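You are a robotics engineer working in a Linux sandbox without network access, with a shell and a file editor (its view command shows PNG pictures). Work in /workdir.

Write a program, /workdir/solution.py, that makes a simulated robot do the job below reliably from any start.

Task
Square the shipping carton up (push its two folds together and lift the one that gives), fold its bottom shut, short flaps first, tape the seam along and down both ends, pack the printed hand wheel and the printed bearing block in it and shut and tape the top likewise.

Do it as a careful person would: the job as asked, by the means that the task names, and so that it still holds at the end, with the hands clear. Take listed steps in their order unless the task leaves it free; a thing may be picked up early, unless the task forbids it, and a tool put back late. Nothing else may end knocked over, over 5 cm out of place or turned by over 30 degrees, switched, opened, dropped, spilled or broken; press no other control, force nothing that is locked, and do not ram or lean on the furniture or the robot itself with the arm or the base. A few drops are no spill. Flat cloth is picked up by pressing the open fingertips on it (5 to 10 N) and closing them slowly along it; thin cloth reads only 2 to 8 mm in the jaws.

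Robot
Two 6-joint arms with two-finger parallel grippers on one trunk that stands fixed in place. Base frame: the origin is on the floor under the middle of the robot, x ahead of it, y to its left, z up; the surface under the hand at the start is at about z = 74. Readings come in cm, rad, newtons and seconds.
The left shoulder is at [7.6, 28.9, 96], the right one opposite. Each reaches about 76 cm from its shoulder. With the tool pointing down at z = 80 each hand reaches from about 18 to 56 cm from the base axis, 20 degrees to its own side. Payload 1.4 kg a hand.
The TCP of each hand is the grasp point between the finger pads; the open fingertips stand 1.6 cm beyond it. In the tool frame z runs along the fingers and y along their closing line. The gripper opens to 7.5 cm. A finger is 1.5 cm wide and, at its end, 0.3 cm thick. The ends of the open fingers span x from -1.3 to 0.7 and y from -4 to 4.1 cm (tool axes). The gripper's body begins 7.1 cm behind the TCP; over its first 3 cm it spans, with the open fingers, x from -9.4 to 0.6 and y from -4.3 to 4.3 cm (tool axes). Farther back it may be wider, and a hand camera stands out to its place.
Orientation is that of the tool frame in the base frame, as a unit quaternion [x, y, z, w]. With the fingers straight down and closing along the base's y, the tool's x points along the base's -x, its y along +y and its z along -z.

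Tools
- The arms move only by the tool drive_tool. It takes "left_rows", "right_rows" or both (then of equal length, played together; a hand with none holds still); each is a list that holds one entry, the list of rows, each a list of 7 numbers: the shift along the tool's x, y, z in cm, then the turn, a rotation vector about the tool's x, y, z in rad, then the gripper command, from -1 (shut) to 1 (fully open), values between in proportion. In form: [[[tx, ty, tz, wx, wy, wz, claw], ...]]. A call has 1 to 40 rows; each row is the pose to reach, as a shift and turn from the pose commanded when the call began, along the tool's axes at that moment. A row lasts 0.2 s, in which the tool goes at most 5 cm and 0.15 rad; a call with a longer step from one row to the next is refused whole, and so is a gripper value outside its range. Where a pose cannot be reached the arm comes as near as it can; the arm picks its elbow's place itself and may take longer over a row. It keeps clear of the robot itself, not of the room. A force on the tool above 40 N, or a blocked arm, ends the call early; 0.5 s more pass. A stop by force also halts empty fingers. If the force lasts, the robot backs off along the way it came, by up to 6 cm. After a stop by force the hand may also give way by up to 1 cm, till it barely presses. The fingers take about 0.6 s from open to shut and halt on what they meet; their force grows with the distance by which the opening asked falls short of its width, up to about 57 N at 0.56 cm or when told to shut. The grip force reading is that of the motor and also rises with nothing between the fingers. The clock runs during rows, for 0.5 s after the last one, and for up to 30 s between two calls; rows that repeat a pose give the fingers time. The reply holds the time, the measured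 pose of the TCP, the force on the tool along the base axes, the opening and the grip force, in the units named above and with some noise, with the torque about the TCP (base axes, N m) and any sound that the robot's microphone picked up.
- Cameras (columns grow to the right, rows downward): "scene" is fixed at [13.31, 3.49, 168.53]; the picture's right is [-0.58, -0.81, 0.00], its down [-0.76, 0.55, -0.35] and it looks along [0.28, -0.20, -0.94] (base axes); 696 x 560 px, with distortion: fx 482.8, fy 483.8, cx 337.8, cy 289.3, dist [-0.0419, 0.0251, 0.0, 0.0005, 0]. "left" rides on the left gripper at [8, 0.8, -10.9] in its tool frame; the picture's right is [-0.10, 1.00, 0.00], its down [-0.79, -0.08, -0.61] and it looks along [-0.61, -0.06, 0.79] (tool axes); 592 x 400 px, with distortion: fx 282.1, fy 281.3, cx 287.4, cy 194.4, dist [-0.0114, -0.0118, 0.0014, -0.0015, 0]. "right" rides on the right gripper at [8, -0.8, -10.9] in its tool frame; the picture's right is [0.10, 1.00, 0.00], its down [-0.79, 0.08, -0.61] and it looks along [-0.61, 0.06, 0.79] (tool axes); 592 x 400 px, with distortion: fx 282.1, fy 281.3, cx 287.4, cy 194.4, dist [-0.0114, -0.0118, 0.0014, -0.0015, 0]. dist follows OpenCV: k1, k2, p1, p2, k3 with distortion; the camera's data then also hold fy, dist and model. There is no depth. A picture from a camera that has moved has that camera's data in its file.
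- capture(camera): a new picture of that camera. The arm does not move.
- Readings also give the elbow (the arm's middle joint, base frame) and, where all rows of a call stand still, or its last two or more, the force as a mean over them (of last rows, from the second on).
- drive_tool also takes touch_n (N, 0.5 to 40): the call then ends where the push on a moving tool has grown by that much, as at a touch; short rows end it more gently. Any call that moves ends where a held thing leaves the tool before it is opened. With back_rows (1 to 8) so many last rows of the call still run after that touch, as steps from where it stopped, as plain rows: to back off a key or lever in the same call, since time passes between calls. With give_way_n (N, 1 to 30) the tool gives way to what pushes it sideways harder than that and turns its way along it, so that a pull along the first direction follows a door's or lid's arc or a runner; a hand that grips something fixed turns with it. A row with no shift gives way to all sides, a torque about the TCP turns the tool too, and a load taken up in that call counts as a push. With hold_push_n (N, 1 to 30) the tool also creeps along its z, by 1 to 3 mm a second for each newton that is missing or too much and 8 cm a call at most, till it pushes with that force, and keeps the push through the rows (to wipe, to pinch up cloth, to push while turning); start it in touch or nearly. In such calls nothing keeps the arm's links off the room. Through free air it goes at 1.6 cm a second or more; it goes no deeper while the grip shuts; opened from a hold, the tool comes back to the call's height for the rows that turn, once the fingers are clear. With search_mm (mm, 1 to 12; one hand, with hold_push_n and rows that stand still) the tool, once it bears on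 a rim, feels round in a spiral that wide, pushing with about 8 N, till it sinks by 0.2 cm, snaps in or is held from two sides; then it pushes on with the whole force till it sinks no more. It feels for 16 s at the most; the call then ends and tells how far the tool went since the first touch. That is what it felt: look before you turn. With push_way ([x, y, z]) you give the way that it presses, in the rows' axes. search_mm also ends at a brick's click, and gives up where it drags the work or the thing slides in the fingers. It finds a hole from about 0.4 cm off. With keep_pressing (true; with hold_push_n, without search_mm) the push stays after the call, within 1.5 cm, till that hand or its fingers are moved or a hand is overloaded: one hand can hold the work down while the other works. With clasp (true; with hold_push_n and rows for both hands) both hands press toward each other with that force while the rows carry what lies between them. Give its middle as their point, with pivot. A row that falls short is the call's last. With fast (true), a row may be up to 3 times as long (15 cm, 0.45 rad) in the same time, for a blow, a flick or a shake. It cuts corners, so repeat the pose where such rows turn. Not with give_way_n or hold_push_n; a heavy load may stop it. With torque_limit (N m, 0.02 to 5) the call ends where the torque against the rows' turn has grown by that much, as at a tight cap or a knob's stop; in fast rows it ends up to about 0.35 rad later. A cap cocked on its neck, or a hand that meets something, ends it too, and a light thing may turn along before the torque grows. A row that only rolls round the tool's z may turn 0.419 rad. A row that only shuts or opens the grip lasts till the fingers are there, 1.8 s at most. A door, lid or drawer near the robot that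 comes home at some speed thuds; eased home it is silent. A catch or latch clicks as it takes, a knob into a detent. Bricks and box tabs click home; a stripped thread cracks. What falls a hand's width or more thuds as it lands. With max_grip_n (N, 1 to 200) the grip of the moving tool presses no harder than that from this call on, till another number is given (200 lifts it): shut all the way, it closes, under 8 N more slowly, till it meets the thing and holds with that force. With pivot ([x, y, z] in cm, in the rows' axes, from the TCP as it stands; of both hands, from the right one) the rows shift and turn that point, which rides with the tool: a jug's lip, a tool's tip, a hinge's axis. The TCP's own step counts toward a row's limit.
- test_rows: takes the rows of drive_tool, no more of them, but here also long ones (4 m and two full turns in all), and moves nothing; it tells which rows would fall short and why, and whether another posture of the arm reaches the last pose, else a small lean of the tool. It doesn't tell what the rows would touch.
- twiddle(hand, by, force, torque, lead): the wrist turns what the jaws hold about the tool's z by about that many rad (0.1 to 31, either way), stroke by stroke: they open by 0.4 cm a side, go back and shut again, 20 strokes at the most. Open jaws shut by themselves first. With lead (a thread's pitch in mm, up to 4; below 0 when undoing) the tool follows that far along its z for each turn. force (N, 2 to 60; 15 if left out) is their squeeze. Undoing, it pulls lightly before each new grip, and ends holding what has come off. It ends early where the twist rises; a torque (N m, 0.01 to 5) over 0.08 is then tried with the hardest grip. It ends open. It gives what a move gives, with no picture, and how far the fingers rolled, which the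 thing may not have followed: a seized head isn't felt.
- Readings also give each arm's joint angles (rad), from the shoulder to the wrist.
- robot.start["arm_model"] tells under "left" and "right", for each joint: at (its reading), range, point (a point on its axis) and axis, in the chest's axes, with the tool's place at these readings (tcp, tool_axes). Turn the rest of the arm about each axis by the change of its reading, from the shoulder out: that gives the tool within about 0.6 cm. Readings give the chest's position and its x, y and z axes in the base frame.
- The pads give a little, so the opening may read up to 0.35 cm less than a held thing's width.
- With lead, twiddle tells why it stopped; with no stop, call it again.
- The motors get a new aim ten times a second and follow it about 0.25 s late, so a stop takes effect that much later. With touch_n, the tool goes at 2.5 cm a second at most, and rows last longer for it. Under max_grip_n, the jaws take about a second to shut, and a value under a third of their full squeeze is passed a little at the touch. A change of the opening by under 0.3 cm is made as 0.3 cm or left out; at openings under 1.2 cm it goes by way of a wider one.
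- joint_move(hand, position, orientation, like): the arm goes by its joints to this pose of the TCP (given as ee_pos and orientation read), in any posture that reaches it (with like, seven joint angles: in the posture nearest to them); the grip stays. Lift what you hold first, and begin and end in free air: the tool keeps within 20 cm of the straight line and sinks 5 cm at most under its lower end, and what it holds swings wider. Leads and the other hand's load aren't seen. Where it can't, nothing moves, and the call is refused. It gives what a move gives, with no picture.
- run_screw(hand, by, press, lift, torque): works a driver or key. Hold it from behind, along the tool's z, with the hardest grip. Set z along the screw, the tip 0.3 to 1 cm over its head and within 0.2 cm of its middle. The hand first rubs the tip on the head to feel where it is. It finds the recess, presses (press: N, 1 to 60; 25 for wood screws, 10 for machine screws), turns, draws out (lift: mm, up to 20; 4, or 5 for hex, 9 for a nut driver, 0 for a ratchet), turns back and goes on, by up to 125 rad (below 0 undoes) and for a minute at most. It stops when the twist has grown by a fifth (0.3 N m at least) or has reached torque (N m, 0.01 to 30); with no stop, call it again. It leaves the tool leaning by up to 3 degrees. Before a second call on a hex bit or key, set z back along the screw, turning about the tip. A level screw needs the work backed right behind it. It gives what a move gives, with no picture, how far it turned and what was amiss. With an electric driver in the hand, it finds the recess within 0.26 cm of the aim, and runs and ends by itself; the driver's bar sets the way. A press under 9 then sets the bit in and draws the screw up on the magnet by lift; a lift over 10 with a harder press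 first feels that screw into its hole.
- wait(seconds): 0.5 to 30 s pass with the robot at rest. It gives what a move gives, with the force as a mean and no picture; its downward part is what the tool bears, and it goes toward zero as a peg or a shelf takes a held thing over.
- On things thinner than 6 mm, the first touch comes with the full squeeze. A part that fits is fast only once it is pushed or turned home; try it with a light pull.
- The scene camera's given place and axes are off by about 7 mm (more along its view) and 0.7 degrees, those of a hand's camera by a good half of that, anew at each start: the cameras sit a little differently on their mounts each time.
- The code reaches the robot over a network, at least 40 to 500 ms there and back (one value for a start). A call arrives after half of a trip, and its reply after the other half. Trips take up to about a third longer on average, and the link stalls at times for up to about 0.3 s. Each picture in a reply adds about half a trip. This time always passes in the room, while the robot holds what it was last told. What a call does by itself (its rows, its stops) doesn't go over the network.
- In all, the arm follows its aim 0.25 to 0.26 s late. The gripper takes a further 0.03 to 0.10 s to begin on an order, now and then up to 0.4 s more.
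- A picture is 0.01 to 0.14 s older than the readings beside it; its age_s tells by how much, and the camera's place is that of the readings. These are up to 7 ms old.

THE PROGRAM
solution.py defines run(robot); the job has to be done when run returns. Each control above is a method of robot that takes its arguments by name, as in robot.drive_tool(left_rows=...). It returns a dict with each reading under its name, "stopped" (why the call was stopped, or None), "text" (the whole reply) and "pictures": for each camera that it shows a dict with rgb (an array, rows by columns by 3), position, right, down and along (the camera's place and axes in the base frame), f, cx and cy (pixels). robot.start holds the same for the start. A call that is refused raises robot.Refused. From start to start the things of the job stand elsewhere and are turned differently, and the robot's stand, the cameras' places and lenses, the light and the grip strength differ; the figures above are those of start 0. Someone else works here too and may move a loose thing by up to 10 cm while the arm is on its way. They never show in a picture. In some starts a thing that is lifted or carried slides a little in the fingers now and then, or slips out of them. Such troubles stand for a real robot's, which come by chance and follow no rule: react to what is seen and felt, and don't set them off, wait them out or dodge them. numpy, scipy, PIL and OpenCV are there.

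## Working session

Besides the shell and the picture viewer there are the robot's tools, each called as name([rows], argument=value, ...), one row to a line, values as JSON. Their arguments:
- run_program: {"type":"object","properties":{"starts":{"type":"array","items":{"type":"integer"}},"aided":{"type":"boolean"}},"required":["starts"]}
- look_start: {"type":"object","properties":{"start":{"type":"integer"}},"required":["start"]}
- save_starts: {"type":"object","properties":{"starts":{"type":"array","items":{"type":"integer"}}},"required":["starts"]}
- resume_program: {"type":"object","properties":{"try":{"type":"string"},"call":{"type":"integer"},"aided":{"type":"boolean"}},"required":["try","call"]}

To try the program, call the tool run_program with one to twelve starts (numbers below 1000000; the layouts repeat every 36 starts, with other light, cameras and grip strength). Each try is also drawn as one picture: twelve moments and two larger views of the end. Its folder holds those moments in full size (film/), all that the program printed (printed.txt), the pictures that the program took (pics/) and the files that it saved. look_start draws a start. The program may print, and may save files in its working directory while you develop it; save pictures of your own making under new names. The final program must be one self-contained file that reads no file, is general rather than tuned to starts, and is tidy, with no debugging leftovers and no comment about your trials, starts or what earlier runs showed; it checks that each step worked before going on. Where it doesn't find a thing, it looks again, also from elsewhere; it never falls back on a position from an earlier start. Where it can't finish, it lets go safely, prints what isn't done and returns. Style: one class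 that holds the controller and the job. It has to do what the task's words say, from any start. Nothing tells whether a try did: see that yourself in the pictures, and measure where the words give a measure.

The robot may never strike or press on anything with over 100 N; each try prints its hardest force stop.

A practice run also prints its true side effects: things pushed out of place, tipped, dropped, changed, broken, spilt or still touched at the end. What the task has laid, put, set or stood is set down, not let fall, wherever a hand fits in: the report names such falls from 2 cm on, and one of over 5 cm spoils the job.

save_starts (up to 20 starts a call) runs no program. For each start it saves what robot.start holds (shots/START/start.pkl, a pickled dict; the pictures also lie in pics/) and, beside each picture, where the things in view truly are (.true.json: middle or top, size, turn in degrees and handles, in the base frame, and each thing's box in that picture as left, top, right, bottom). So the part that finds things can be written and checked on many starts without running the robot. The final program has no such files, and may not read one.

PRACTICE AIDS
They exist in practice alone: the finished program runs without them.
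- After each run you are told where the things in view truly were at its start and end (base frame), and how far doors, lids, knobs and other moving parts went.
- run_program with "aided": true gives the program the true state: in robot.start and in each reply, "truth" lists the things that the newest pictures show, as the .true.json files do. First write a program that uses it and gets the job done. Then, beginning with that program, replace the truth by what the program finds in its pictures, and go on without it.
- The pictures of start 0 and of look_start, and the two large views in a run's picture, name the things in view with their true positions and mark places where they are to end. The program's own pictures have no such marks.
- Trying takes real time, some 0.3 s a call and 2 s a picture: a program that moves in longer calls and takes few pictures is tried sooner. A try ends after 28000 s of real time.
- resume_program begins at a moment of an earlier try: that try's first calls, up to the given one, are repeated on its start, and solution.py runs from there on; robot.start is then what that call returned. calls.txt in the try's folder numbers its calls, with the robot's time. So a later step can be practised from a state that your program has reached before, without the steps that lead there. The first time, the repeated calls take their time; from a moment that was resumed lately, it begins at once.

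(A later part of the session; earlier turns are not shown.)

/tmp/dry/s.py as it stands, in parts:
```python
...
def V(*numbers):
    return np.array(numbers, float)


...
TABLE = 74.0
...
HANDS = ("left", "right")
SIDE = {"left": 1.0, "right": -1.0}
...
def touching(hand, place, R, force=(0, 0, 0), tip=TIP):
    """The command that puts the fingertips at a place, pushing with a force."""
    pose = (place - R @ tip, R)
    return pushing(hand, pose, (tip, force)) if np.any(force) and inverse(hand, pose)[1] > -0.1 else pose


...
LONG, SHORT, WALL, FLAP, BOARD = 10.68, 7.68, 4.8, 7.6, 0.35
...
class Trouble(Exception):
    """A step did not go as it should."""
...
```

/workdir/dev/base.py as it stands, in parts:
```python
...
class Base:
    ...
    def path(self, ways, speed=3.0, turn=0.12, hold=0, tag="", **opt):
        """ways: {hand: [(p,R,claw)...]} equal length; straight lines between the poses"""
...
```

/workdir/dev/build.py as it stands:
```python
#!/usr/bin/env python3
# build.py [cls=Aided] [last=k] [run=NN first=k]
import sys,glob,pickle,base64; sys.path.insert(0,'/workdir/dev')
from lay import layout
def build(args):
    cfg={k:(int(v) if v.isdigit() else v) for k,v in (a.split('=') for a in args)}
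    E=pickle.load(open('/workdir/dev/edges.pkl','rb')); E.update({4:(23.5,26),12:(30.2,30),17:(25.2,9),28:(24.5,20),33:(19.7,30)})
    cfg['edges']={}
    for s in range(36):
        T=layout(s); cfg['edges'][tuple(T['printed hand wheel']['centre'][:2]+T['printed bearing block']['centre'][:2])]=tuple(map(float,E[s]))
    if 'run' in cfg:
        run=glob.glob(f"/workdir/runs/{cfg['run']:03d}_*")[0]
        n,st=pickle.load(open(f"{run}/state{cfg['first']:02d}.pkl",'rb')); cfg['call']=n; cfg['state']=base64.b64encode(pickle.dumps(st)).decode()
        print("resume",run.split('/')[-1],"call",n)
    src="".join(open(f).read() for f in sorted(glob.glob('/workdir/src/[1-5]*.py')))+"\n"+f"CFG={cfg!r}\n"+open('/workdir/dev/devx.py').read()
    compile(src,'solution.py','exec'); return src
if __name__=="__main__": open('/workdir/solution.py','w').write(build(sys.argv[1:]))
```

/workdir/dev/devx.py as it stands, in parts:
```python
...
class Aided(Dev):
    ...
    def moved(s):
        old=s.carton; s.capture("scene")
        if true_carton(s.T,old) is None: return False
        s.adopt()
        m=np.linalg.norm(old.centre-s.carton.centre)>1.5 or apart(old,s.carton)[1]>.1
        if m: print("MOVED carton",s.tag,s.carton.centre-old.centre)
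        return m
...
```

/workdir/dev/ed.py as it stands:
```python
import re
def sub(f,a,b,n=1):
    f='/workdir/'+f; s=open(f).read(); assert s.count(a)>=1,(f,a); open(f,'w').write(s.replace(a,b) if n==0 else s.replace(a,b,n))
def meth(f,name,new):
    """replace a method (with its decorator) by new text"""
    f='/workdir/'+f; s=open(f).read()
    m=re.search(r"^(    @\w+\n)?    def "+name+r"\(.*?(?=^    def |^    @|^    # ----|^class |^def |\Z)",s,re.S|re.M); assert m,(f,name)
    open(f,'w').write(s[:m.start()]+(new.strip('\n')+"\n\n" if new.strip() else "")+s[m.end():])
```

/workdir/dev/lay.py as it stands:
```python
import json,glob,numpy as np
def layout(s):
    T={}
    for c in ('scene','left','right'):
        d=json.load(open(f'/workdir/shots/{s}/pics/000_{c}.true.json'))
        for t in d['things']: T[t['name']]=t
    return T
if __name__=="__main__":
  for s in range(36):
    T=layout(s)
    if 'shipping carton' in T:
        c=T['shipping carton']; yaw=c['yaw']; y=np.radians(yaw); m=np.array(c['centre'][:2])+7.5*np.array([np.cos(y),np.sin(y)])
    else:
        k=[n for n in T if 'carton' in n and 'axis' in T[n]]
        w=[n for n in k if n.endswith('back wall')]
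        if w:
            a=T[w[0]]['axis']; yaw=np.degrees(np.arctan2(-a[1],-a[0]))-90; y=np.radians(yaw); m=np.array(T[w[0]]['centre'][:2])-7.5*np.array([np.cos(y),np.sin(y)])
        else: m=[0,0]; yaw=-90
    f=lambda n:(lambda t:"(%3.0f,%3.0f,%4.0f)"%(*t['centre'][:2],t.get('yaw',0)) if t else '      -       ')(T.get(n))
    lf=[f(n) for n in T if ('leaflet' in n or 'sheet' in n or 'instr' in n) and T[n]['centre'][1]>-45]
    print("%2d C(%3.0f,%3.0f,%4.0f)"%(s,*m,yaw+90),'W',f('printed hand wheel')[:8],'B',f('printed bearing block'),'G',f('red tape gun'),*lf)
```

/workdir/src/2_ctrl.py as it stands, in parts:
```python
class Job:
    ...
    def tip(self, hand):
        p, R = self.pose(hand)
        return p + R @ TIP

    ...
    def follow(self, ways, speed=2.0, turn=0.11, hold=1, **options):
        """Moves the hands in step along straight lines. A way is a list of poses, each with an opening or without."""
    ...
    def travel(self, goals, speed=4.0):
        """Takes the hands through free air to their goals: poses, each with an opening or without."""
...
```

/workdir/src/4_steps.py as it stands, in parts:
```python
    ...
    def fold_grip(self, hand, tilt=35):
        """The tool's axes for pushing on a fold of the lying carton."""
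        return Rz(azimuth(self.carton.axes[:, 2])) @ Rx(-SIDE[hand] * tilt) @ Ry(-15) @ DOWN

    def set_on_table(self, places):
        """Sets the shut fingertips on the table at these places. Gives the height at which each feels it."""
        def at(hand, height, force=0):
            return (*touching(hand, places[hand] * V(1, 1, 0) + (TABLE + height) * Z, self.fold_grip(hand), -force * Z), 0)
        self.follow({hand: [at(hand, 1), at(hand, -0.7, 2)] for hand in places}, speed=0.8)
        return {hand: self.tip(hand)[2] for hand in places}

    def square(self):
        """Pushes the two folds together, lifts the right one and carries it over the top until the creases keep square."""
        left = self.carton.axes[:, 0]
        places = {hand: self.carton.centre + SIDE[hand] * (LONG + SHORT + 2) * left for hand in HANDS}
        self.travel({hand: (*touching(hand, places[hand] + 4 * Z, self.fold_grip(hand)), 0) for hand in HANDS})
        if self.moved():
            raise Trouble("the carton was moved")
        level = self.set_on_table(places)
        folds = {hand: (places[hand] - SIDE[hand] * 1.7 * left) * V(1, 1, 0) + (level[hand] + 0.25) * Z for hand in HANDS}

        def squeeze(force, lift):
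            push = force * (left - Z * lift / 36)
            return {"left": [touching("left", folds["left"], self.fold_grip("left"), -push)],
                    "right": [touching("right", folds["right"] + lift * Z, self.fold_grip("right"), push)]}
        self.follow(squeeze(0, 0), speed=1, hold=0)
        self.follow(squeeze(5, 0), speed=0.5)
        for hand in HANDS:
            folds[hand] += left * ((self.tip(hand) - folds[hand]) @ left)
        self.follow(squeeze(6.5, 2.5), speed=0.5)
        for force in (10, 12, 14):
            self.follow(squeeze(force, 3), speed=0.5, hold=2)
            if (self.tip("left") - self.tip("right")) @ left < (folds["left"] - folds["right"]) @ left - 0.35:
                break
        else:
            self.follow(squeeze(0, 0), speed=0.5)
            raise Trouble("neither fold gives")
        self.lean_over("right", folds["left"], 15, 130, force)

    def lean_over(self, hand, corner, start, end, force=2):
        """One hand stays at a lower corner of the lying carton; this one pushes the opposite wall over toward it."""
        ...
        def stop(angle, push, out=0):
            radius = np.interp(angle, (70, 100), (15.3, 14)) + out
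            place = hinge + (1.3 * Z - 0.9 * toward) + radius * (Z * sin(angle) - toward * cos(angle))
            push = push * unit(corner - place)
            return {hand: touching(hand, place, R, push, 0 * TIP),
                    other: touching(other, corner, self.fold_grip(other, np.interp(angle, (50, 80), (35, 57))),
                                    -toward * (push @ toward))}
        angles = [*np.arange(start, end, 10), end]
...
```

View /workdir/runs/044_start27/film.png

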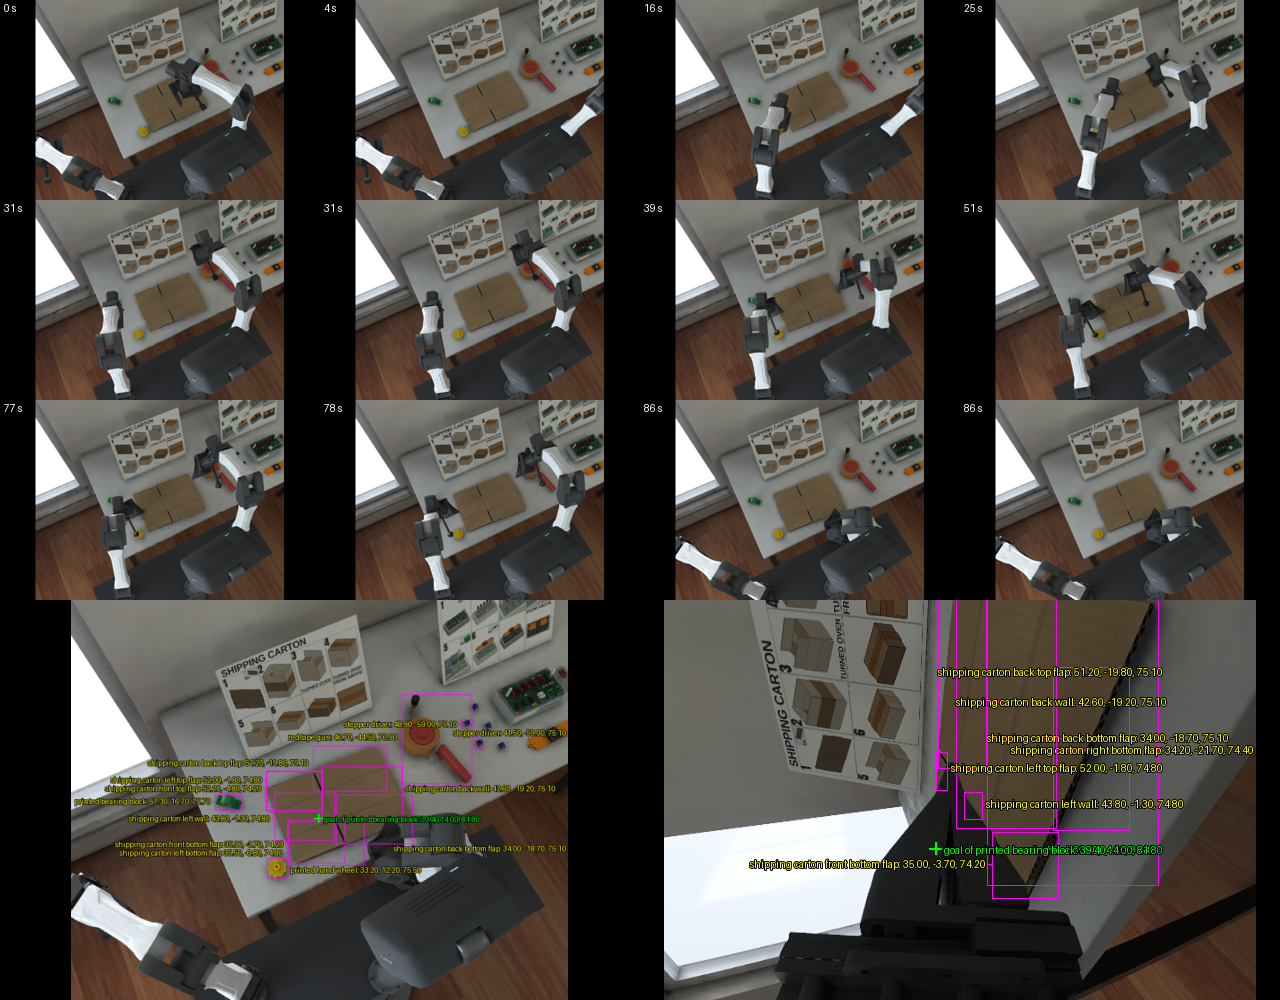

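```bash
cd /workdir; ls runs | tr '\n' ' '; echo; for r in 040 041; do f=$(ls -d runs/${r}_*|head -1); echo == $f; diff <(cat dev/base.py) $f/solution.py | grep '^>' | cut -c3- | head -80; done
```

```text
002_start1 004_start2 005_start2 006_start27 007_start27 008_start27 009_start27 010_start27 011_start27 012_start27 013_start27 014_start27 015_start27 016_start27 017_start27 018_start27 019_start27 020_start27 021_start27 022_start27 023_start27 024_start27 025_start27 026_start27 027_start27 028_start27 029_start27 030_start27 031_start27 032_start27 033_start27 034_start27 035_start27 036_start27 037_start27 038_start27 039_start27 040_start4 041_start33 042_start0 042_start22 042_start27 043_start27 044_start27 
== runs/040_start4
RESUME = None
TRUTH = None
def run(robot):
    b = Base(robot)
    pic=robot.start["pictures"]["scene"]; eye=np.array(pic["position"])
    b.swing({"left":(V(10,-2,0)+V(20,62,104),Ry(-50)@DOWN,1)})
    p=V(42,0,98); v=unit(p-eye)
    out=[]
    for name,claw in (("side",-1),("front",1),("front",-1),("back",0)):
        best=[]
        for a in range(0,360,15):
            z=rot(v,a)@unit(np.cross(v,Z))
            for R in ([frame(z,y=v),frame(z,y=-v)] if name=="side" else [frame(z,x=-v)] if name=="front" else [frame(z,x=v)]):
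                pp=p+R@V(0,0,8); best.append((ik("right",pp,R)[1],a,pp,R))
        m,a,pp,R=max(best,key=lambda t:t[0]); print(name,m,pp)
        if m<0.05: continue
        b.swing({"right":(pp,R,claw)},hold=4); pic=b.shot("scene"); out.append((name,claw,pic,b.pose("right")))
    pickle.dump(out,open("hand.pkl","wb"))
== runs/041_start33
RESUME = None
TRUTH = None
def run(robot):
    b = Base(robot)
    pic=robot.start["pictures"]["scene"]; eye=np.array(pic["position"])
    b.swing({"left":(V(10,-2,0)+V(20,62,104),Ry(-50)@DOWN,1)})
    p=V(42,0,98); v=unit(p-eye)
    out=[]
    for name,claw in (("side",-1),("front",1),("front",-1),("back",0)):
        best=[]
        for a in range(0,360,15):
            z=rot(v,a)@unit(np.cross(v,Z))
            for R in ([frame(z,y=v),frame(z,y=-v)] if name=="side" else [frame(z,x=-v)] if name=="front" else [frame(z,x=v)]):
                pp=p+R@V(0,0,8); best.append((ik("right",pp,R)[1],a,pp,R))
        m,a,pp,R=max(best,key=lambda t:t[0]); print(name,m,pp)
        if m<0.05: continue
        b.swing({"right":(pp,R,claw)},hold=4); pic=b.shot("scene"); out.append((name,claw,pic,b.pose("right")))
    pickle.dump(out,open("hand.pkl","wb"))
```

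```bash
cd /workdir; grep -l -i "squar\|squeeze" runs/0[0-3]*/solution.py | tr '\n' ' '; ls dev; for r in 009 010 011 012 013 014; do f=$(ls -d runs/${r}_*|head -1); echo "== $f $(wc -l < $f/printed.txt) $(awk '/^def run/{f=1} f' $f/solution.py | wc -l)"; done
```

```text
base.py
build.py
devx.py
dry.py
dry2.py
e1.py
e10.py
e11.py
e12.py
e13.py
e14.py
e15.py
e16.py
e17.py
e18.py
e19.py
e2.py
e20.py
e21.py
e2b.py
e2c.py
e2d.py
e3.py
e3b.py
e3c.py
e4.py
e5.py
e6.py
e7.py
e8.py
e9.py
ed.py
edges.pkl
edges.py
last.py
lay.py
mk.py
mk.sh
mont.py
s1.py
s2.py
s3.py
s4.py
show.sh
top.py
== runs/009_start27 39 17
== runs/010_start27 29 18
== runs/011_start27 31 21
== runs/012_start27 34 14
== runs/013_start27 34 14
== runs/014_start27 73 21
```

```bash
cd /workdir; head -c 200 dev/e[4-9].py dev/e1[0-3].py dev/s[1-4].py | cut -c1-150 | head -70; echo; sed -n 95,156p dev/base.py
```

```text
==> dev/e4.py <==
def run(robot):
    b = Base(robot); b.shot("scene"); b.tell(b.now["truth"])
    yaw=-4; g=V(37.4,-8.6,88.9)
    b.swing({"right":(V(30,-12,99),flap_R(yaw,25,-1),0.5)})
    b.path({"right":[(g+V(-7,.4
==> dev/e5.py <==
import re
def run(robot):
    b = Base(robot)
    b.swing({"left":(V(35,40,95),DOWN),"right":(V(42,-25,92),Ry(-20)@DOWN)})
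    p0,R0=b.aim["right"]
    first=True
    for y in (-5,-18,-30):
      for 
==> dev/e6.py <==
def run(robot):
    b = Base(robot); b.shot("scene"); b.tell(b.now["truth"])
    H = {"left":V(43.8,1.1,90.8),"right":V(43.6,-20.2,90.8)}
    def pose(a, yaw, r=5.5, off=.5, al=30, th=72):
        out
==> dev/e7.py <==
def run(robot):
    b = Base(robot); b.claw["right"]=-1
    H=V(42.5,-8.9,89.5); yaw=-4
    def pose(a,claw=-1):
        R=flap_R(yaw,a,-1); return (H-5.1*R[:,2],R,claw)
    def bend(a,t,back):
      
==> dev/e8.py <==
def run(robot):
    b = Base(robot); b.shot("scene"); b.tell(b.now["truth"])
    yaw=b.truth["shipping carton"]["yaw"]+90; ex=Rz(yaw)@V(1,0,0); ey=Rz(yaw)@V(0,1,0)
    H=C(b,"back wall")-4.8*ex-4*ey
 
==> dev/e9.py <==
def run(robot):
    b = Base(robot); b.claw["right"]=-1; b.claw["left"]=-1; b.shot("scene"); b.tell(b.now["truth"])
    b.go("right", claw=0.2, hold=3)
    p,R=b.aim["right"]
    b.path({"right":[(p+V
==> dev/e10.py <==
def run(robot):
    b = Base(robot); b.shot("scene"); b.tell(b.now["truth"])
    w=walls(b); print(w)
    ey=unit((w["left"]-w["right"])*V(1,1,0)); c=(w["left"]+w["right"])/2; c[2]=90.8
    H={h:c+SID
==> dev/e11.py <==
def run(robot):
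    b = Base(robot); b.shot("scene"); b.tell(b.now["truth"])
    w=walls(b); print(w)
    ey=unit((w["left"]-w["right"])*V(1,1,0)); c=(w["left"]+w["right"])/2; c[2]=91.2; ex=np.cross(e
==> dev/e12.py <==
def run(robot):
    b = Base(robot); b.shot("scene"); b.tell(b.now["truth"])
    c,e,az=seam(b); n=np.cross(e,Z); print(c,az)
    b.path({h:[(b.aim[h][0]+V(0,SIDE[h]*3,3),None,None),(b.aim[h][0]+V(-3,
==> dev/e13.py <==
def run(robot):
    b = Base(robot); b.shot("scene"); b.tell(b.now["truth"])
    c,e,az=seam(b); n=np.cross(e,Z); print(c,az)
    phi=10; grip=V(-6.5,-1.85,-0.5)
    t=b.truth["red tape gun"]; G1=Rz(t
==> dev/s1.py <==
import sys; sys.path.insert(0,'dev')
from base import *
import itertools
def poses(c, az, top, d0=85, d1=38):
    u = Rz(az)@V(1,0,0)   # nose direction (start wall is at +u)
    out=[]

        rows = {h: [] for h in ways}
        for k in range(len(next(iter(ways.values())))):
            nxt = {h: tuple(c if w is None else w for w, c in zip((list(ways[h][k]) + [None] * 3)[:3], cur[h])) for h in ways}
            dr = {h: Rot.from_matrix(cur[h][1].T @ nxt[h][1]).as_rotvec() for h in ways}
            n = int(max(1, *[np.ceil(max(np.linalg.norm(nxt[h][0] - cur[h][0]) / speed, np.linalg.norm(dr[h]) / turn)) for h in ways]))
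            for h in ways:
                for i in range(1, n + 1):
                    f = i / n
                    rows[h].append((cur[h][0] + f * (nxt[h][0] - cur[h][0]), cur[h][1] @ Rot.from_rotvec(f * dr[h]).as_matrix(), cur[h][2] + f * (nxt[h][2] - cur[h][2])))
            cur = nxt
        for h in ways: rows[h] += [rows[h][-1]] * hold
        return self.play(rows, tag, **opt)
    def play(self, rows, tag="", **opt):
        for h in rows:
            m = min(ik(h, p, R)[1] for p, R, c in rows[h])
            if m < -0.01: raise SystemError(f"!! out of reach {h} {tag} {m:.3f} "+str([(r[0],ik(h,r[0],r[1])[0]) for r in rows[h] if ik(h,r[0],r[1])[1]==m][0]))
        total = len(next(iter(rows.values())))
        for a in range(0, total, 40):
            arg = {}
            for h in rows:
                p0, R0 = self.aim[h]
                arg[h + "_rows"] = [[[*map(float, R0.T @ (p - p0)), *map(float, Rot.from_matrix(R0.T @ R).as_rotvec()), float(c)] for p, R, c in rows[h][a:a + 40]]]
            self.now = self.robot.drive_tool(**arg, **opt); self.n += 1
            for h in rows:
                p, R, c = rows[h][a:a + 40][-1]
                self.aim[h] = (p, R); self.claw[h] = c
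            self.log(tag, rows); self.keep()
            if self.now["stopped"] or "out of reach" in self.now["text"]:
                for h in rows: self.aim[h] = self.pose(h)
                self.keep()
                return False
        return True
    def swing(self, goals, hold=1, tag="", speed=4.0, **opt):
        """goals: {hand: (p,R,claw)}; by the joints"""
        qs = {h: (np.clip(ik(h, *self.aim[h])[0], LO + .02, HI - .02), ik(h, g[0], g[1])[0]) for h, g in goals.items()}
        for h, g in goals.items():
            if ik(h, g[0], g[1])[1] < 0: raise SystemError(f"!! swing goal out of reach {h} {g[0]} {ik(h, g[0], g[1])}")
        for n in range(1, 200):
            rows = {}; ok = True
            for h, (a, b) in qs.items():
                b = np.clip(b, LO + .02, HI - .02)
                c = self.claw[h] if len(goals[h]) < 3 or goals[h][2] is None else goals[h][2]
                rows[h] = [(*fk(h, a + (b - a) * i / n)[:2], c) for i in range(1, n + 1)]
                prev = self.aim[h]
                for r in rows[h]:
                    if np.linalg.norm(r[0] - prev[0]) > speed or Rot.from_matrix(prev[1].T @ r[1]).magnitude() > 0.14: ok = False; break
                    prev = r
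            if ok: break
        for h in rows: rows[h] += [rows[h][-1]] * hold
        return self.play(rows, tag, **opt)
    def go(self, h, p=None, R=None, claw=None, **kw):
        return self.path({h: [(None if p is None else np.asarray(p, float), R, claw)]}, **kw)
    def jm(self, h, p, R):
        q, m = ik(h, p, R)
        print("jm", h, p, q, round(m, 2))
        self.now = self.robot.joint_move(hand=h, position=list(map(float, p)), orientation=list(map(float, Rot.from_matrix(R).as_quat()))); self.n += 1
        self.aim[h] = (np.asarray(p, float), R); self.log("jm")
    def shot(self, cam):
        r = self.robot.capture(camera=cam); self.n += 1
        self.now = {**self.now, **r}
        print(f"[{self.n}] shot {cam}")
        return r["pictures"][cam]
```

```bash
cd /workdir; cat dev/e2d.py dev/e3c.py; for f in runs/0{09,10,11,12,13,14}_start27; do grep -c . $f/calls.txt; done; cut -c1-170 runs/012_start27/printed.txt | head -36
```

```text
def run(robot):
    b = Base(robot)
    RL = Rx(-35) @ Ry(-15) @ DOWN; RR = Rx(35) @ Ry(-15) @ DOWN
    pl = V(42.7,5.7,76.2); 
    b.aim["left"] = lean("left",(pl,RL),V(0,-1.3,0))[:2]
    def pr(a, r=15.3): return V(42.3,-16.5-r*np.cos(np.radians(a)),75.9+r*np.sin(np.radians(a)))
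    b.aim["right"] = (b.pose("right")[0]-V(0.27,-0.56,-0.2), RR)
    tl = pl+RL@TIP
    RL2 = Rx(-55) @ Ry(-15) @ DOWN
    b.path({"left":[at(tl+V(0,0,.1),RL2)]})
    def step(a, F, r=15.3):
        f = unit(V(0,5.7,76.2)-pr(a)*V(0,1,1))*F
        b.path({"right":[lean("right",(pr(a,r),RR,-1),f)]}, speed=1, hold=2, tag=f"a={a}")
    for a,F,r in [(80,2,15),(90,2,14.5),(100,2,14),(110,2,14),(120,2,14),(130,2,14)]: step(a,F,r)
    b.shot("scene")
    b.path({"right":[(pr(a,14),RR) for a in (120,110,100,90)]+[(pr(80,16),RR),(pr(70,19),RR),(pr(60,23),RR)]}, speed=1, hold=3)
    b.go("left", b.aim["left"][0]+V(0,5,5))
    b.shot("scene")
def run(robot):
    b = Base(robot)
    phi = 30; grip = V(-6,-1.85,-0.5)
    b.aim["right"] = gun_tool(V(48,-16,86), gun_R(0,50), grip, phi)
    e = look_pose("left", V(34,22,88), V(44,-2.5,74), V(1,0.5,0)); print(ik("left",*e))
    b.swing({"left": e}, hold=2)
    def g(x,z,d,F=(0,0,0),y=-2.5,**kw):
        b.path({"right":[gun_cmd(V(x,y,z),gun_R(0,d),grip,phi,F)]},**{"hold":2,"speed":1,**kw}); print("   roller",roller_of(b.pose("right"),grip,phi))
    g(45,79,60)
    g(45,76.4,60,(0,0,-14)); b.shot("left")
    g(41,76.4,60,(-1,0,-14)); b.shot("left")
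    g(34,76.4,60,(-1,0,-14)); b.shot("left")
    g(34,80,60); b.shot("left")
    g(46,80,35); 
    g(46,76.4,35,(0,0,-8)); b.shot("left")
    g(42,76.4,35,(-1,0,-8)); b.shot("left")
    g(42,80,35); b.shot("left")
    g(46,80,85); 
    g(46,76.4,85,(0,0,-10)); b.shot("left")
    g(41,76.4,85,(-1,0,-10)); b.shot("left")
    g(41,82,85); b.shot("left")
26
31
14
27
27
38
(array([ 0.69,  0.6 ,  1.69,  0.26,  1.33, -0.24]), np.float64(1.2793231053790701))
[1]  t=21.6 
    l p=[41.79 -3.5  83.78] e=[ 0.02  0.07 -0.2 ] er=[ 0.1 -0.2 -0.2] F=[ 1.7 -2.4 -0.9] w=7.5 g=0.1
      truth: lW=2 bW=178 l_b=0 f_b=0 b_b=0 l_t=0 f_t=0 b_t=0 red tape gun@[42.6, -16.9, 98.1] y-6.0 t87
[2]  t=24.4 
    r p=[ 44.71 -14.16 100.32] e=[0.03 0.13 0.99] er=[ 0.9 -5.4  1.8] F=[-2.2  0.6  3.9] w=2.18 g=57.4
      truth: lW=2 bW=178 l_b=0 f_b=-0 b_b=-0 l_t=0 f_t=0 b_t=0 red tape gun@[55.4, -13.6, 89.6] y10.0 t94
   roller [ 54.82 -12.98  82.63]
[3] shot left
[4]  t=26.5 
    r p=[ 44.85 -14.04  98.12] e=[0.23 0.5  2.93] er=[  3.6 -15.1   5.5] F=[-1.3  0.  10.6] w=2.18 g=57.5
      truth: lW=2 bW=178 l_b=0 f_b=-0 b_b=-0 l_t=0 f_t=0 b_t=0 red tape gun@[56.7, -13.2, 88.9] y11.0 t94
   roller [ 56.39 -12.68  81.34]
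[5] shot left
[6]  t=28.8 
    r p=[ 40.01 -14.11  97.5 ] e=[0.71 0.38 2.35] er=[  2.2 -18.    5.9] F=[ 1.5 -0.2  7.8] w=2.21 g=58.1
      truth: lW=2 bW=178 l_b=0 f_b=-0 b_b=-0 l_t=0 f_t=0 b_t=0 red tape gun@[52.2, -13.0, 88.7] y10.0 t94
   roller [ 51.76 -12.99  80.85]
[7] shot left
[8]  t=31.1 
    r p=[ 33.75 -14.33  96.49] e=[0.45 0.16 1.33] er=[  1.1 -11.1   3.4] F=[1.9 0.  2.9] w=2.66 g=34.7
      truth: lW=2 bW=178 l_b=0 f_b=-0 b_b=-0 l_t=0 f_t=0 b_t=0 red tape gun@[46.4, -13.5, 88.2] y9.0 t95
   roller [ 43.47 -14.    78.55]
[9] shot left
[10]  t=34.1 
    r p=[ 30.83 -14.31 101.17] e=[ 0.15 -0.02 -0.07] er=[-0.8 -1.1  0. ] F=[ 2.  -0.8 -0.5] w=2.27 g=10.3
      truth: lW=2 bW=178 l_b=0 f_b=-0 b_b=-0 l_t=0 f_t=0 b_t=0 red tape gun@[41.3, -13.9, 89.7] y9.0 t94
   roller [ 39.56 -13.94  82.73]
[11] shot left
[12]  t=36.1 STOP stopped in row 5 (right hand): the held thing left the tool; the commanded pose is now the measured one
    r p=[ 29.01 -14.45 104.06] e=[ 0.36 -0.16 -2.18] er=[-2.2  4.  -1.8] F=[-0.7  0.7 -2.7] w=2.18 g=57.2
      truth: lW=2 bW=178 l_b=0 f_b=-0 b_b=-0 l_t=0 f_t=0 b_t=0 red tape gun@[37.7, -14.6, 91.2] y6.0 t93
   roller [ 36.07 -14.8   84.91]
[13] shot left
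```

```bash
cd /workdir; cat dev/e2b.py dev/e2c.py | cut -c1-200; for r in 007 008; do echo == $r; grep -v "^      truth" runs/${r}_start27/printed.txt | cut -c1-130 | head -40; done
```

```text
def run(robot):
    b = Base(robot)
    RL = Rx(-35) @ Ry(-15) @ DOWN; RR = Rx(35) @ Ry(-15) @ DOWN
    pl, pr = b.pose("left")[0], b.pose("right")[0]
    pl = pl + V(0,-.3,-.2); pr = pr + V(0,.3,-.2)
    for F, dz in [(6,0),(8,1),(8,2.5),(11,2.5),(14,2.5),(17,2.5),(20,2.5),(23,2.5)]:
        f = V(0,F,0)+V(0,0,-F*dz/36)
        b.path({"left":[lean("left",(pl,RL,-1),-f)],"right":[lean("right",(pr+V(0,0,dz),RR,-1),f)]}, speed=0.4, hold=2)
    b.shot("scene"); b.shot("right"); b.shot("left")
def run(robot):
    b = Base(robot)
    RL = Rx(-35) @ Ry(-15) @ DOWN; RR = Rx(35) @ Ry(-15) @ DOWN
    pl = V(42.7,5.7,76.2); 
    b.aim["left"] = lean("left",(pl,RL),V(0,-14,1))[:2]
    def pr(a, r=15.3): return V(42.3,-16.5-r*np.cos(np.radians(a)),75.9+r*np.sin(np.radians(a)))
    b.aim["right"] = lean("right",(V(42.3,-31.6,78.8),RR),V(0,12,0))[:2]
    def step(a, F):
        f = unit(V(0,5.7,76.2)-pr(a)*V(0,1,1))*F
        b.path({"left":[lean("left",(pl,RL,-1),-f*V(0,1,0))],"right":[lean("right",(pr(a),RR,-1),f)]}, speed=1, hold=2, tag=f"a={a}")
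    for a,F in [(15,8),(25,5),(35,4),(45,3),(60,2),(70,2)]: step(a,F)
    b.shot("scene")
    b.go("right", pr(60,19), speed=1, hold=3)
    b.go("right", pr(40,22), speed=1, hold=3)
    b.go("right", b.aim["right"][0]+V(0,-3,5), speed=1, hold=3)
    b.now=robot.wait(seconds=10); b.log()
    b.shot("scene")
== 007
[1]  t=15.5 
    l p=[42.5   6.02 76.06] e=[ 0.    0.67 -0.52] er=[2.2 0.1 0.5] F=[-1.2  4.5  1.9] w=0.0 g=44.1
    r p=[ 42.69 -32.22  76.2 ] e=[ 0.25 -0.79 -0.33] er=[-2.8 -0.3  0. ] F=[-0.6 -5.6  0.4] w=0.0 g=44.7
[2]  t=17.1 
    l p=[42.62  5.84 76.04] e=[ 0.12  1.39 -0.84] er=[4.2 0.4 1.3] F=[-1.2 10.4  6.8] w=0.0 g=44.1
    r p=[ 42.86 -32.14  76.11] e=[ 0.42 -1.61 -0.72] er=[-5.3 -1.2  0.1] F=[-1.7 -8.4  2.3] w=0.0 g=44.0
[3]  t=18.7 
    l p=[43.15  5.65 75.98] e=[ 0.65  2.1  -1.2 ] er=[ 6.3 -0.5  2.5] F=[ 0.3 16.3  9. ] w=0.0 g=45.2
    r p=[ 43.02 -32.02  76.08] e=[ 0.58 -2.39 -1.05] er=[-7.8 -1.7  0.1] F=[ -0.2 -15.4   4.9] w=0.0 g=44.4
[4]  t=20.3 
    l p=[43.77  5.52 75.92] e=[ 1.27  2.87 -1.56] er=[ 8.4 -1.7  3.8] F=[-0.7 21.6 14.4] w=0.0 g=44.7
    r p=[ 43.12 -31.9   76.05] e=[ 0.68 -3.17 -1.38] er=[-10.2  -1.7  -0.1] F=[ -2.5 -19.7   8.5] w=0.0 g=44.2
[5]  t=21.7 STOP stopped in row 5 (left hand): the force on the tool passed its limit at 44 N (the readings are from after the 
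    l p=[44.09  5.83 75.88] e=[ 1.59  4.08 -1.9 ] er=[11.4 -2.   5.3] F=[-0.6  3.7  4.4] w=0.0 g=44.4
    r p=[ 43.36 -32.57  75.79] e=[ 0.92 -4.74 -1.94] er=[-15.2  -2.4   0.2] F=[-1.7 -1.6  3. ] w=0.0 g=44.2 stops so far: 1, the h
[6]  t=24.7 STOP stopped in row 13 (left hand): the force on the tool passed its limit at 41 N (the readings are from after the
    l p=[44.17  5.51 75.9 ] e=[ 1.67  4.66 -2.18] er=[13.  -1.9  5.9] F=[1.1 1.1 2.9] w=0.0 g=44.4
    r p=[ 44.02 -32.77  75.47] e=[ 1.58 -5.84 -2.56] er=[-18.7  -4.5  -0.5] F=[ 0.5 -4.8  5. ] w=0.0 g=44.7 stops so far: 2, the h
[7]  t=28.1 STOP stopped in row 14 (left hand): the force on the tool passed its limit at 49 N (the readings are from after the
    l p=[44.21  5.45 75.82] e=[ 1.71  5.5  -2.56] er=[14.5 -1.7  6.4] F=[-1.5  8.   7.2] w=0.0 g=44.6
    r p=[ 44.05 -32.8   75.44] e=[ 1.61 -6.77 -2.89] er=[-21.2  -4.7  -0.7] F=[-3.4 -4.2  5. ] w=0.0 g=44.7 stops so far: 3, the h
[8] shot scene
[9] shot right
[10] shot left
== 008
[1]  t=15.9 
    l p=[42.64  5.99 76.09] e=[ 0.02  1.36 -0.99] er=[4.  0.5 1.3] F=[-2.1  8.1  2.2] w=0.0 g=44.9
    r p=[ 42.4  -32.01  76.15] e=[ 0.52 -1.47 -0.68] er=[-4.9 -1.4  0.1] F=[ 2.  -9.   3.1] w=0.0 g=43.9
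[2]  t=17.7 
    l p=[42.72  5.88 76.14] e=[ 0.06  1.71 -1.32] er=[5.5 0.4 1.7] F=[-0.7  8.2  2.2] w=0.0 g=44.5
    r p=[ 42.35 -32.01  77.03] e=[ 0.64 -1.92 -1.06] er=[-6.4 -1.8  0.3] F=[-0.8 -6.6  0.2] w=0.0 g=44.7
[3]  t=19.5 
    l p=[42.7   5.83 76.15] e=[ 0.01  1.71 -1.37] er=[5.7 0.6 1.6] F=[-2.6 10.8  1.9] w=0.0 g=44.7
    r p=[ 42.31 -31.95  78.48] e=[ 0.6  -1.82 -1.07] er=[-6.3 -1.6  0.3] F=[ -0.5 -10.2  -1.6] w=0.0 g=44.4
[4]  t=21.1 
    l p=[42.68  5.8  76.2 ] e=[-0.03  2.32 -1.88] er=[7.7 0.9 2.4] F=[-1.8 10.8 -0.5] w=0.0 g=44.5
    r p=[ 42.32 -31.84  78.63] e=[ 0.87 -2.38 -1.36] er=[-8.1 -2.2  0.5] F=[  1.2 -10.9  -0.3] w=0.0 g=43.8
[5]  t=22.7 
    l p=[42.68  5.71 76.22] e=[-0.02  2.85 -2.44] er=[9.3 1.2 3.2] F=[-0.9 13.7 -0.1] w=0.0 g=44.5
    r p=[ 42.18 -31.66  78.84] e=[ 0.99 -2.85 -1.61] er=[-9.7 -2.9  0.9] F=[ -1.9 -11.7   1.6] w=0.0 g=45.0
[6]  t=24.3 
    l p=[42.73  5.65 76.25] e=[ 0.06  3.38 -3.  ] er=[11.   1.   3.9] F=[-1.6 16.6  0. ] w=0.0 g=44.2
    r p=[ 42.16 -31.57  78.85] e=[ 1.21 -3.39 -2.09] er=[-11.6  -3.9   0.9] F=[ -2.3 -14.3   2.9] w=0.0 g=44.5
[7]  t=25.9 
    l p=[42.79  5.53 76.32] e=[ 0.17  3.83 -3.53] er=[13.   1.3  4.7] F=[ 0.1 18.8  0. ] w=0.0 g=44.4
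    r p=[ 42.11 -31.43  78.89] e=[ 1.4  -3.86 -2.56] er=[-13.7  -4.6   1.3] F=[ -1.4 -18.5   2.4] w=0.0 g=44.6
[8]  t=27.4 
    l p=[42.96  5.5  76.36] e=[ 0.42  4.35 -4.1 ] er=[14.5  1.   5.8] F=[ 0.4 21.4 -0.8] w=0.0 g=44.0
    r p=[ 41.95 -31.37  78.96] e=[ 1.46 -4.39 -3.02] er=[-15.4  -5.2   1.3] F=[  0.2 -22.    2.4] w=0.0 g=44.4
[9] shot scene
[10] shot right
[11] shot left
```

```bash
cd /workdir; grep "^      truth" runs/008_start27/printed.txt | cut -c1-100; echo; cut -c1-120 runs/009_start27/printed.txt | head -30
```

```text
      truth: C@[43.5, -5.6, 74.2] y-90.0 t0 lW=2 rW=2 bW=178 l_b=0 r_b=-0 f_b=0 b_b=0 l_t=0 b_t=0 f_
      truth: C@[43.5, -5.6, 74.4] y-90.0 t1 lW=2 rW=2 bW=178 l_b=0 r_b=-0 f_b=0 b_b=0 l_t=0 f_t=0 b_
      truth: C@[43.5, -5.7, 74.8] y-91.0 t3 lW=2 rW=2 bW=178 l_b=0 r_b=-0 f_b=0 b_b=0 l_t=0 f_t=0 b_
      truth: C@[43.4, -5.7, 74.6] y-90.0 t2 lW=6 rW=6 bW=174 l_b=0 r_b=-0 f_b=0 b_b=0 l_t=0 f_t=0 b_
      truth: C@[43.2, -5.7, 74.2] y-90.0 t0 lW=12 rW=12 bW=168 l_b=0 r_b=-0 b_b=0 f_b=0 l_t=0 f_t=0 
      truth: C@[43.2, -5.7, 74.2] y-90.0 t0 lW=12 rW=12 bW=168 l_b=0 r_b=-0 b_b=0 f_b=0 l_t=0 f_t=0 
      truth: C@[43.2, -5.7, 74.2] y-90.0 t0 lW=12 rW=12 bW=168 l_b=0 r_b=-0 b_b=0 f_b=0 l_t=0 f_t=0 
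      truth: C@[43.3, -5.7, 74.2] y-91.0 t0 lW=13 rW=13 bW=167 l_b=0 r_b=-0 b_b=0 f_b=0 l_t=0 f_t=0 

[1] a=15 t=24.1 
    l p=[42.51  5.95 76.01] e=[-0.32  1.98 -1.5 ] er=[5.3 0.7 1.7] F=[ 2.4  8.2 -0.4] w=0.0 g=44.0
    r p=[ 42.29 -31.45  79.61] e=[ 0.71 -2.   -1.24] er=[-5.3 -1.4  0.4] F=[ 0.6 -9.8 -0.8] w=0.0 g=44.2
      truth: C@[43.2, -5.6, 74.2] y-90.0 t0 lW=14 rW=14 bW=166 l_b=0 r_b=-0 f_b=0 b_b=0 l_t=0 f_t=0 b_t=0 red tape gun@[
[2] a=25 t=25.6 
    l p=[42.6   6.14 75.99] e=[-0.2   1.53 -1.01] er=[3.9 0.7 1.3] F=[-0.8  6.7  1.9] w=0.0 g=44.0
    r p=[ 42.45 -31.03  81.84] e=[ 0.59 -1.75 -1.07] er=[-4.1 -0.8  0.3] F=[-0.3 -8.3 -0.9] w=0.0 g=44.7
      truth: C@[43.2, -5.5, 74.9] y-90.0 t4 lW=14 rW=14 bW=166 l_b=0 r_b=-0 f_b=0 b_b=0 l_t=0 f_t=0 b_t=0 red tape gun@[
[3] a=35 t=27.2 
    l p=[42.62  6.18 75.95] e=[-0.16  1.34 -0.88] er=[3.6 0.8 1.1] F=[-2.   6.6  3.4] w=0.0 g=43.9
    r p=[ 42.74 -30.45  83.93] e=[ 0.78 -2.22 -1.13] er=[-5.3 -1.5  0. ] F=[  0.2 -10.    0.9] w=0.0 g=44.2
      truth: C@[43.3, -5.4, 75.5] y-89.0 t7 lW=15 rW=15 bW=165 l_b=0 r_b=-0 f_b=0 b_b=0 l_t=0 f_t=0 b_t=0 red tape gun@[
[4] a=45 t=28.8 
    l p=[42.64  6.23 75.95] e=[-0.13  1.17 -0.71] er=[2.8 0.6 0.9] F=[0.6 4.6 1.1] w=0.0 g=44.4
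    r p=[ 42.39 -27.75  86.39] e=[ 0.33 -0.98 -0.57] er=[-1.6  0.2 -0. ] F=[ 1.  -2.5  0.3] w=0.0 g=44.5
      truth: C@[43.9, -5.5, 74.3] y-92.0 t1 lW=43 rW=43 bW=137 l_b=0 r_b=-0 f_b=0 b_b=0 l_t=0 b_t=0 f_t=0 red tape gun@[
[5] a=60 t=30.6 
    l p=[42.62  6.23 75.91] e=[-0.12  0.94 -0.58] er=[2.2 0.4 0.9] F=[-1.3  5.4  3.6] w=0.0 g=44.7
    r p=[ 42.45 -24.42  89.  ] e=[ 0.29 -0.58 -0.27] er=[-0.2  0.4 -0.1] F=[ 0.8 -2.3  0.4] w=0.0 g=44.5
      truth: C@[43.8, -5.6, 74.3] y-92.0 t0 lW=60 rW=60 bW=120 l_b=0 r_b=-0 f_b=0 b_b=0 l_t=0 b_t=0 f_t=0 red tape gun@[
[6] a=70 t=32.2 
    l p=[42.62  6.23 75.91] e=[-0.12  0.93 -0.57] er=[2.  0.4 0.8] F=[-1.2  6.1  3.8] w=0.0 g=44.6
    r p=[ 42.44 -22.02  90.17] e=[ 0.27 -0.56 -0.2 ] er=[ 0.2  0.5 -0.2] F=[ 0.6 -2.  -0.4] w=0.0 g=44.5
      truth: C@[43.8, -5.7, 74.3] y-93.0 t1 lW=70 rW=70 bW=110 l_b=0 r_b=-0 f_b=0 b_b=0 l_t=0 b_t=0 f_t=0 red tape gun@[
[7] shot scene
[8]  t=34.5 
    r p=[ 42.51 -26.27  92.3 ] e=[ 0.21 -0.27 -0.05] er=[ 0.9  0.8 -0.4] F=[-2.1  1.5  0.3] w=0.0 g=44.0
      truth: C@[43.8, -6.3, 74.2] y-92.0 t0 lW=19 bW=161 rW=19 l_b=-0 f_b=0 b_b=0 r_b=-0 l_t=-0 b_t=0 r_t=-0 red tape gu
[9]  t=37.3 
    r p=[ 42.42 -33.63  89.78] e=[ 0.12 -0.28 -0.26] er=[ 0.9  0.9 -0.3] F=[-2.   1.2 -0.1] w=0.0 g=44.4
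```

```bash
cd /workdir; python3 - <<'E'
import sys; sys.path.insert(0,'dev')
from ed import *
meth('src/4_steps.py','square','''
    def square(self):
        """Pushes the two folds together, lifts the right one and carries it over the top until the creases keep square."""
        left = self.carton.axes[:, 0]
        places = {hand: self.carton.centre + SIDE[hand] * (LONG + SHORT + 2.2) * left for hand in HANDS}
        self.travel({hand: (*touching(hand, places[hand] + 4 * Z, self.fold_grip(hand)), 0) for hand in HANDS})
        if self.moved():
            raise Trouble("the carton was moved")
        level = self.set_on_table(places)
        folds = {hand: places[hand] * V(1, 1, 0) + (level[hand] + 0.12) * Z for hand in HANDS}
        self.follow({hand: [touching(hand, folds[hand] - SIDE[hand] * way * left, self.fold_grip(hand)) for way in (0, 2.9)]
                     for hand in HANDS}, speed=0.7)
        for hand in HANDS:
            folds[hand] += left * ((self.tip(hand) - folds[hand]) @ left)

        def squeeze(force, lift):
            push = force * (left - Z * lift / 36)
            return (touching("left", folds["left"], self.fold_grip("left"), -push - 2 * Z),
                    touching("right", folds["right"] + lift * Z, self.fold_grip("right"), push))
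        self.follow(dict(zip(HANDS, zip(squeeze(5, 0), squeeze(7, 2.5), squeeze(12, 3)))), speed=0.5, hold=2)
        self.lean_over("right", folds["left"], 15, 130, 12)
''')
sub('src/4_steps.py',"""at(hand, 1), at(hand, -0.7, 2)]""","""at(hand, 1), at(hand, -0.6)]""")
sub('src/4_steps.py',"""        def at(hand, height, force=0):
            return (*touching(hand, places[hand] * V(1, 1, 0) + (TABLE + height) * Z, self.fold_grip(hand), -force * Z), 0)""","""        def at(hand, height):
            return (*touching(hand, places[hand] * V(1, 1, 0) + (TABLE + height) * Z, self.fold_grip(hand)), 0)""")
sub('src/4_steps.py',"""                                    -toward * (push @ toward))}""","""                                    -toward * (push @ toward) - Z)}""")
E
python3 dev/build.py run=44 first=3
```

```text
resume 044_start27 call 16
```

resume_program(try="044_start27", call=16, aided=true)

```text
start 27: the program ran to its end; ended at 162 s after 43 calls; force stops 0; side effects: none; picture: runs/045_start27/film.png
truly, at the start (base frame, cm): shipping carton middle [43.2, -5.5, 74.2], turned -90.0 degrees; printed hand wheel middle [33.0, 9.2, 75.5], turned 38.0 degrees; shipping carton inside top [39.0, -5.5, 81.8], turned -90.0 degrees; printed bearing block middle [57.3, 16.7, 75.7], turned 49.0 degrees; shipping carton back bottom flap middle [34.6, -20.5, 75.1], turned to 0.0 degrees (shut 90.0, open 0.0); shipping carton front bottom flap middle [34.6, -5.5, 74.2], turned to 0.0 degrees (shut 90.0, open 0.0); shipping carton left bottom flap middle [35.0, -2.5, 74.8], turned to 0.0 degrees (shut 90.0, open 0.0); shipping carton back wall middle [43.2, -20.5, 75.1], turned to 178.0 degrees (shut 90.0, open 0.0); shipping carton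 left wall middle [43.2, -2.5, 74.8], turned to 2.0 degrees (shut 90.0, open 0.0); shipping carton back top flap middle [51.8, -20.5, 75.1], turned to 0.0 degrees (shut 90.0, open 0.0); shipping carton front top flap middle [51.8, -5.5, 74.2], turned to 0.0 degrees (shut 90.0, open 0.0); shipping carton left top flap middle [51.4, -2.5, 74.8], turned to 0.0 degrees (shut 90.0, open 0.0); red tape gun middle [46.6, -44.1, 76.9], turned 10.0 degrees
truly, at the end (base frame, cm): shipping carton middle [29.8, -7.3, 86.4], turned -33.0 degrees; printed hand wheel middle [33.2, 12.2, 75.5], turned 5.0 degrees; shipping carton inside top [33.9, -0.8, 90.6], turned -33.0 degrees; printed bearing block middle [57.3, 16.7, 75.7], turned 49.0 degrees; shipping carton front bottom flap middle [29.8, -7.2, 95.0], turned to 0.8 degrees (shut 90.0, open 0.0); shipping carton left bottom flap middle [28.5, -0.7, 94.6], turned to 1.1 degrees (shut 90.0, open 0.0); shipping carton right bottom flap middle [46.2, -12.2, 94.6], turned to 1.4 degrees (shut 90.0, open 0.0); shipping carton back bottom flap middle [44.9, -5.6, 95.0], turned to -0.4 degrees (shut 90.0, open 0.0); shipping carton left wall middle [28.5, -0.6, 86.4], turned to 37.7 degrees (shut 90.0, open 0.0); shipping carton right wall middle [46.2, -12.3, 86.4], turned to 37.7 degrees (shut 90.0, open 0.0); shipping carton back wall middle [44.9, -5.6, 86.4], turned to 142.3 degrees (shut 90.0, open 0.0); shipping carton front top flap middle [29.7, -7.5, 77.8], turned to -3.0 degrees (shut 90.0, open 0.0); shipping carton left top flap middle [28.5, -0.6, 78.2], turned to -0.5 degrees (shut 90.0, open 0.0); shipping carton right top flap middle [46.2, -12.4, 78.2], turned to -1.1 degrees (shut 90.0, open 0.0); shipping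 carton back top flap middle [44.9, -5.7, 77.8], turned to 0.2 degrees (shut 90.0, open 0.0); red tape gun middle [46.7, -44.3, 76.9], turned 9.0 degrees
truly, parts that move: shipping carton back bottom flap turns from 90 (shut) to 0 (open) degrees: 0 at the start, -8.2 to 8.1 on the way, -0.4 at the end; shipping carton front bottom flap turns from 90 (shut) to 0 (open) degrees: 0 at the start, -6.4 to 2 on the way, 0.8 at the end; shipping carton left bottom flap turns from 90 (shut) to 0 (open) degrees: 0 at the start, 0 to 7 on the way, 1.1 at the end; shipping carton back wall turns from 90 (shut) to 0 (open) degrees: 178 at the start, 67.4 to 178 on the way, 142.3 at the end; shipping carton left wall turns from 90 (shut) to 0 (open) degrees: 2 at the start, 2 to 112.6 on the way, 37.7 at the end; shipping carton back top flap turns from 90 (shut) to 0 (open) degrees: 0 at the start, -1.2 to 2 on the way, 0.2 at the end; shipping carton front top flap turns from 90 (shut) to 0 (open) degrees: 0 at the start, -15.1 to 4.5 on the way, -3 at the end; shipping carton left top flap turns from 90 (shut) to 0 (open) degrees: 0 at the start, -0.5 to 0 on the way, -0.5 at the end
FAIL 7 turn back call 58: Trouble('the fingers missed the flap') @ <lambda>:1040 > turn:777 > pinch:735
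```

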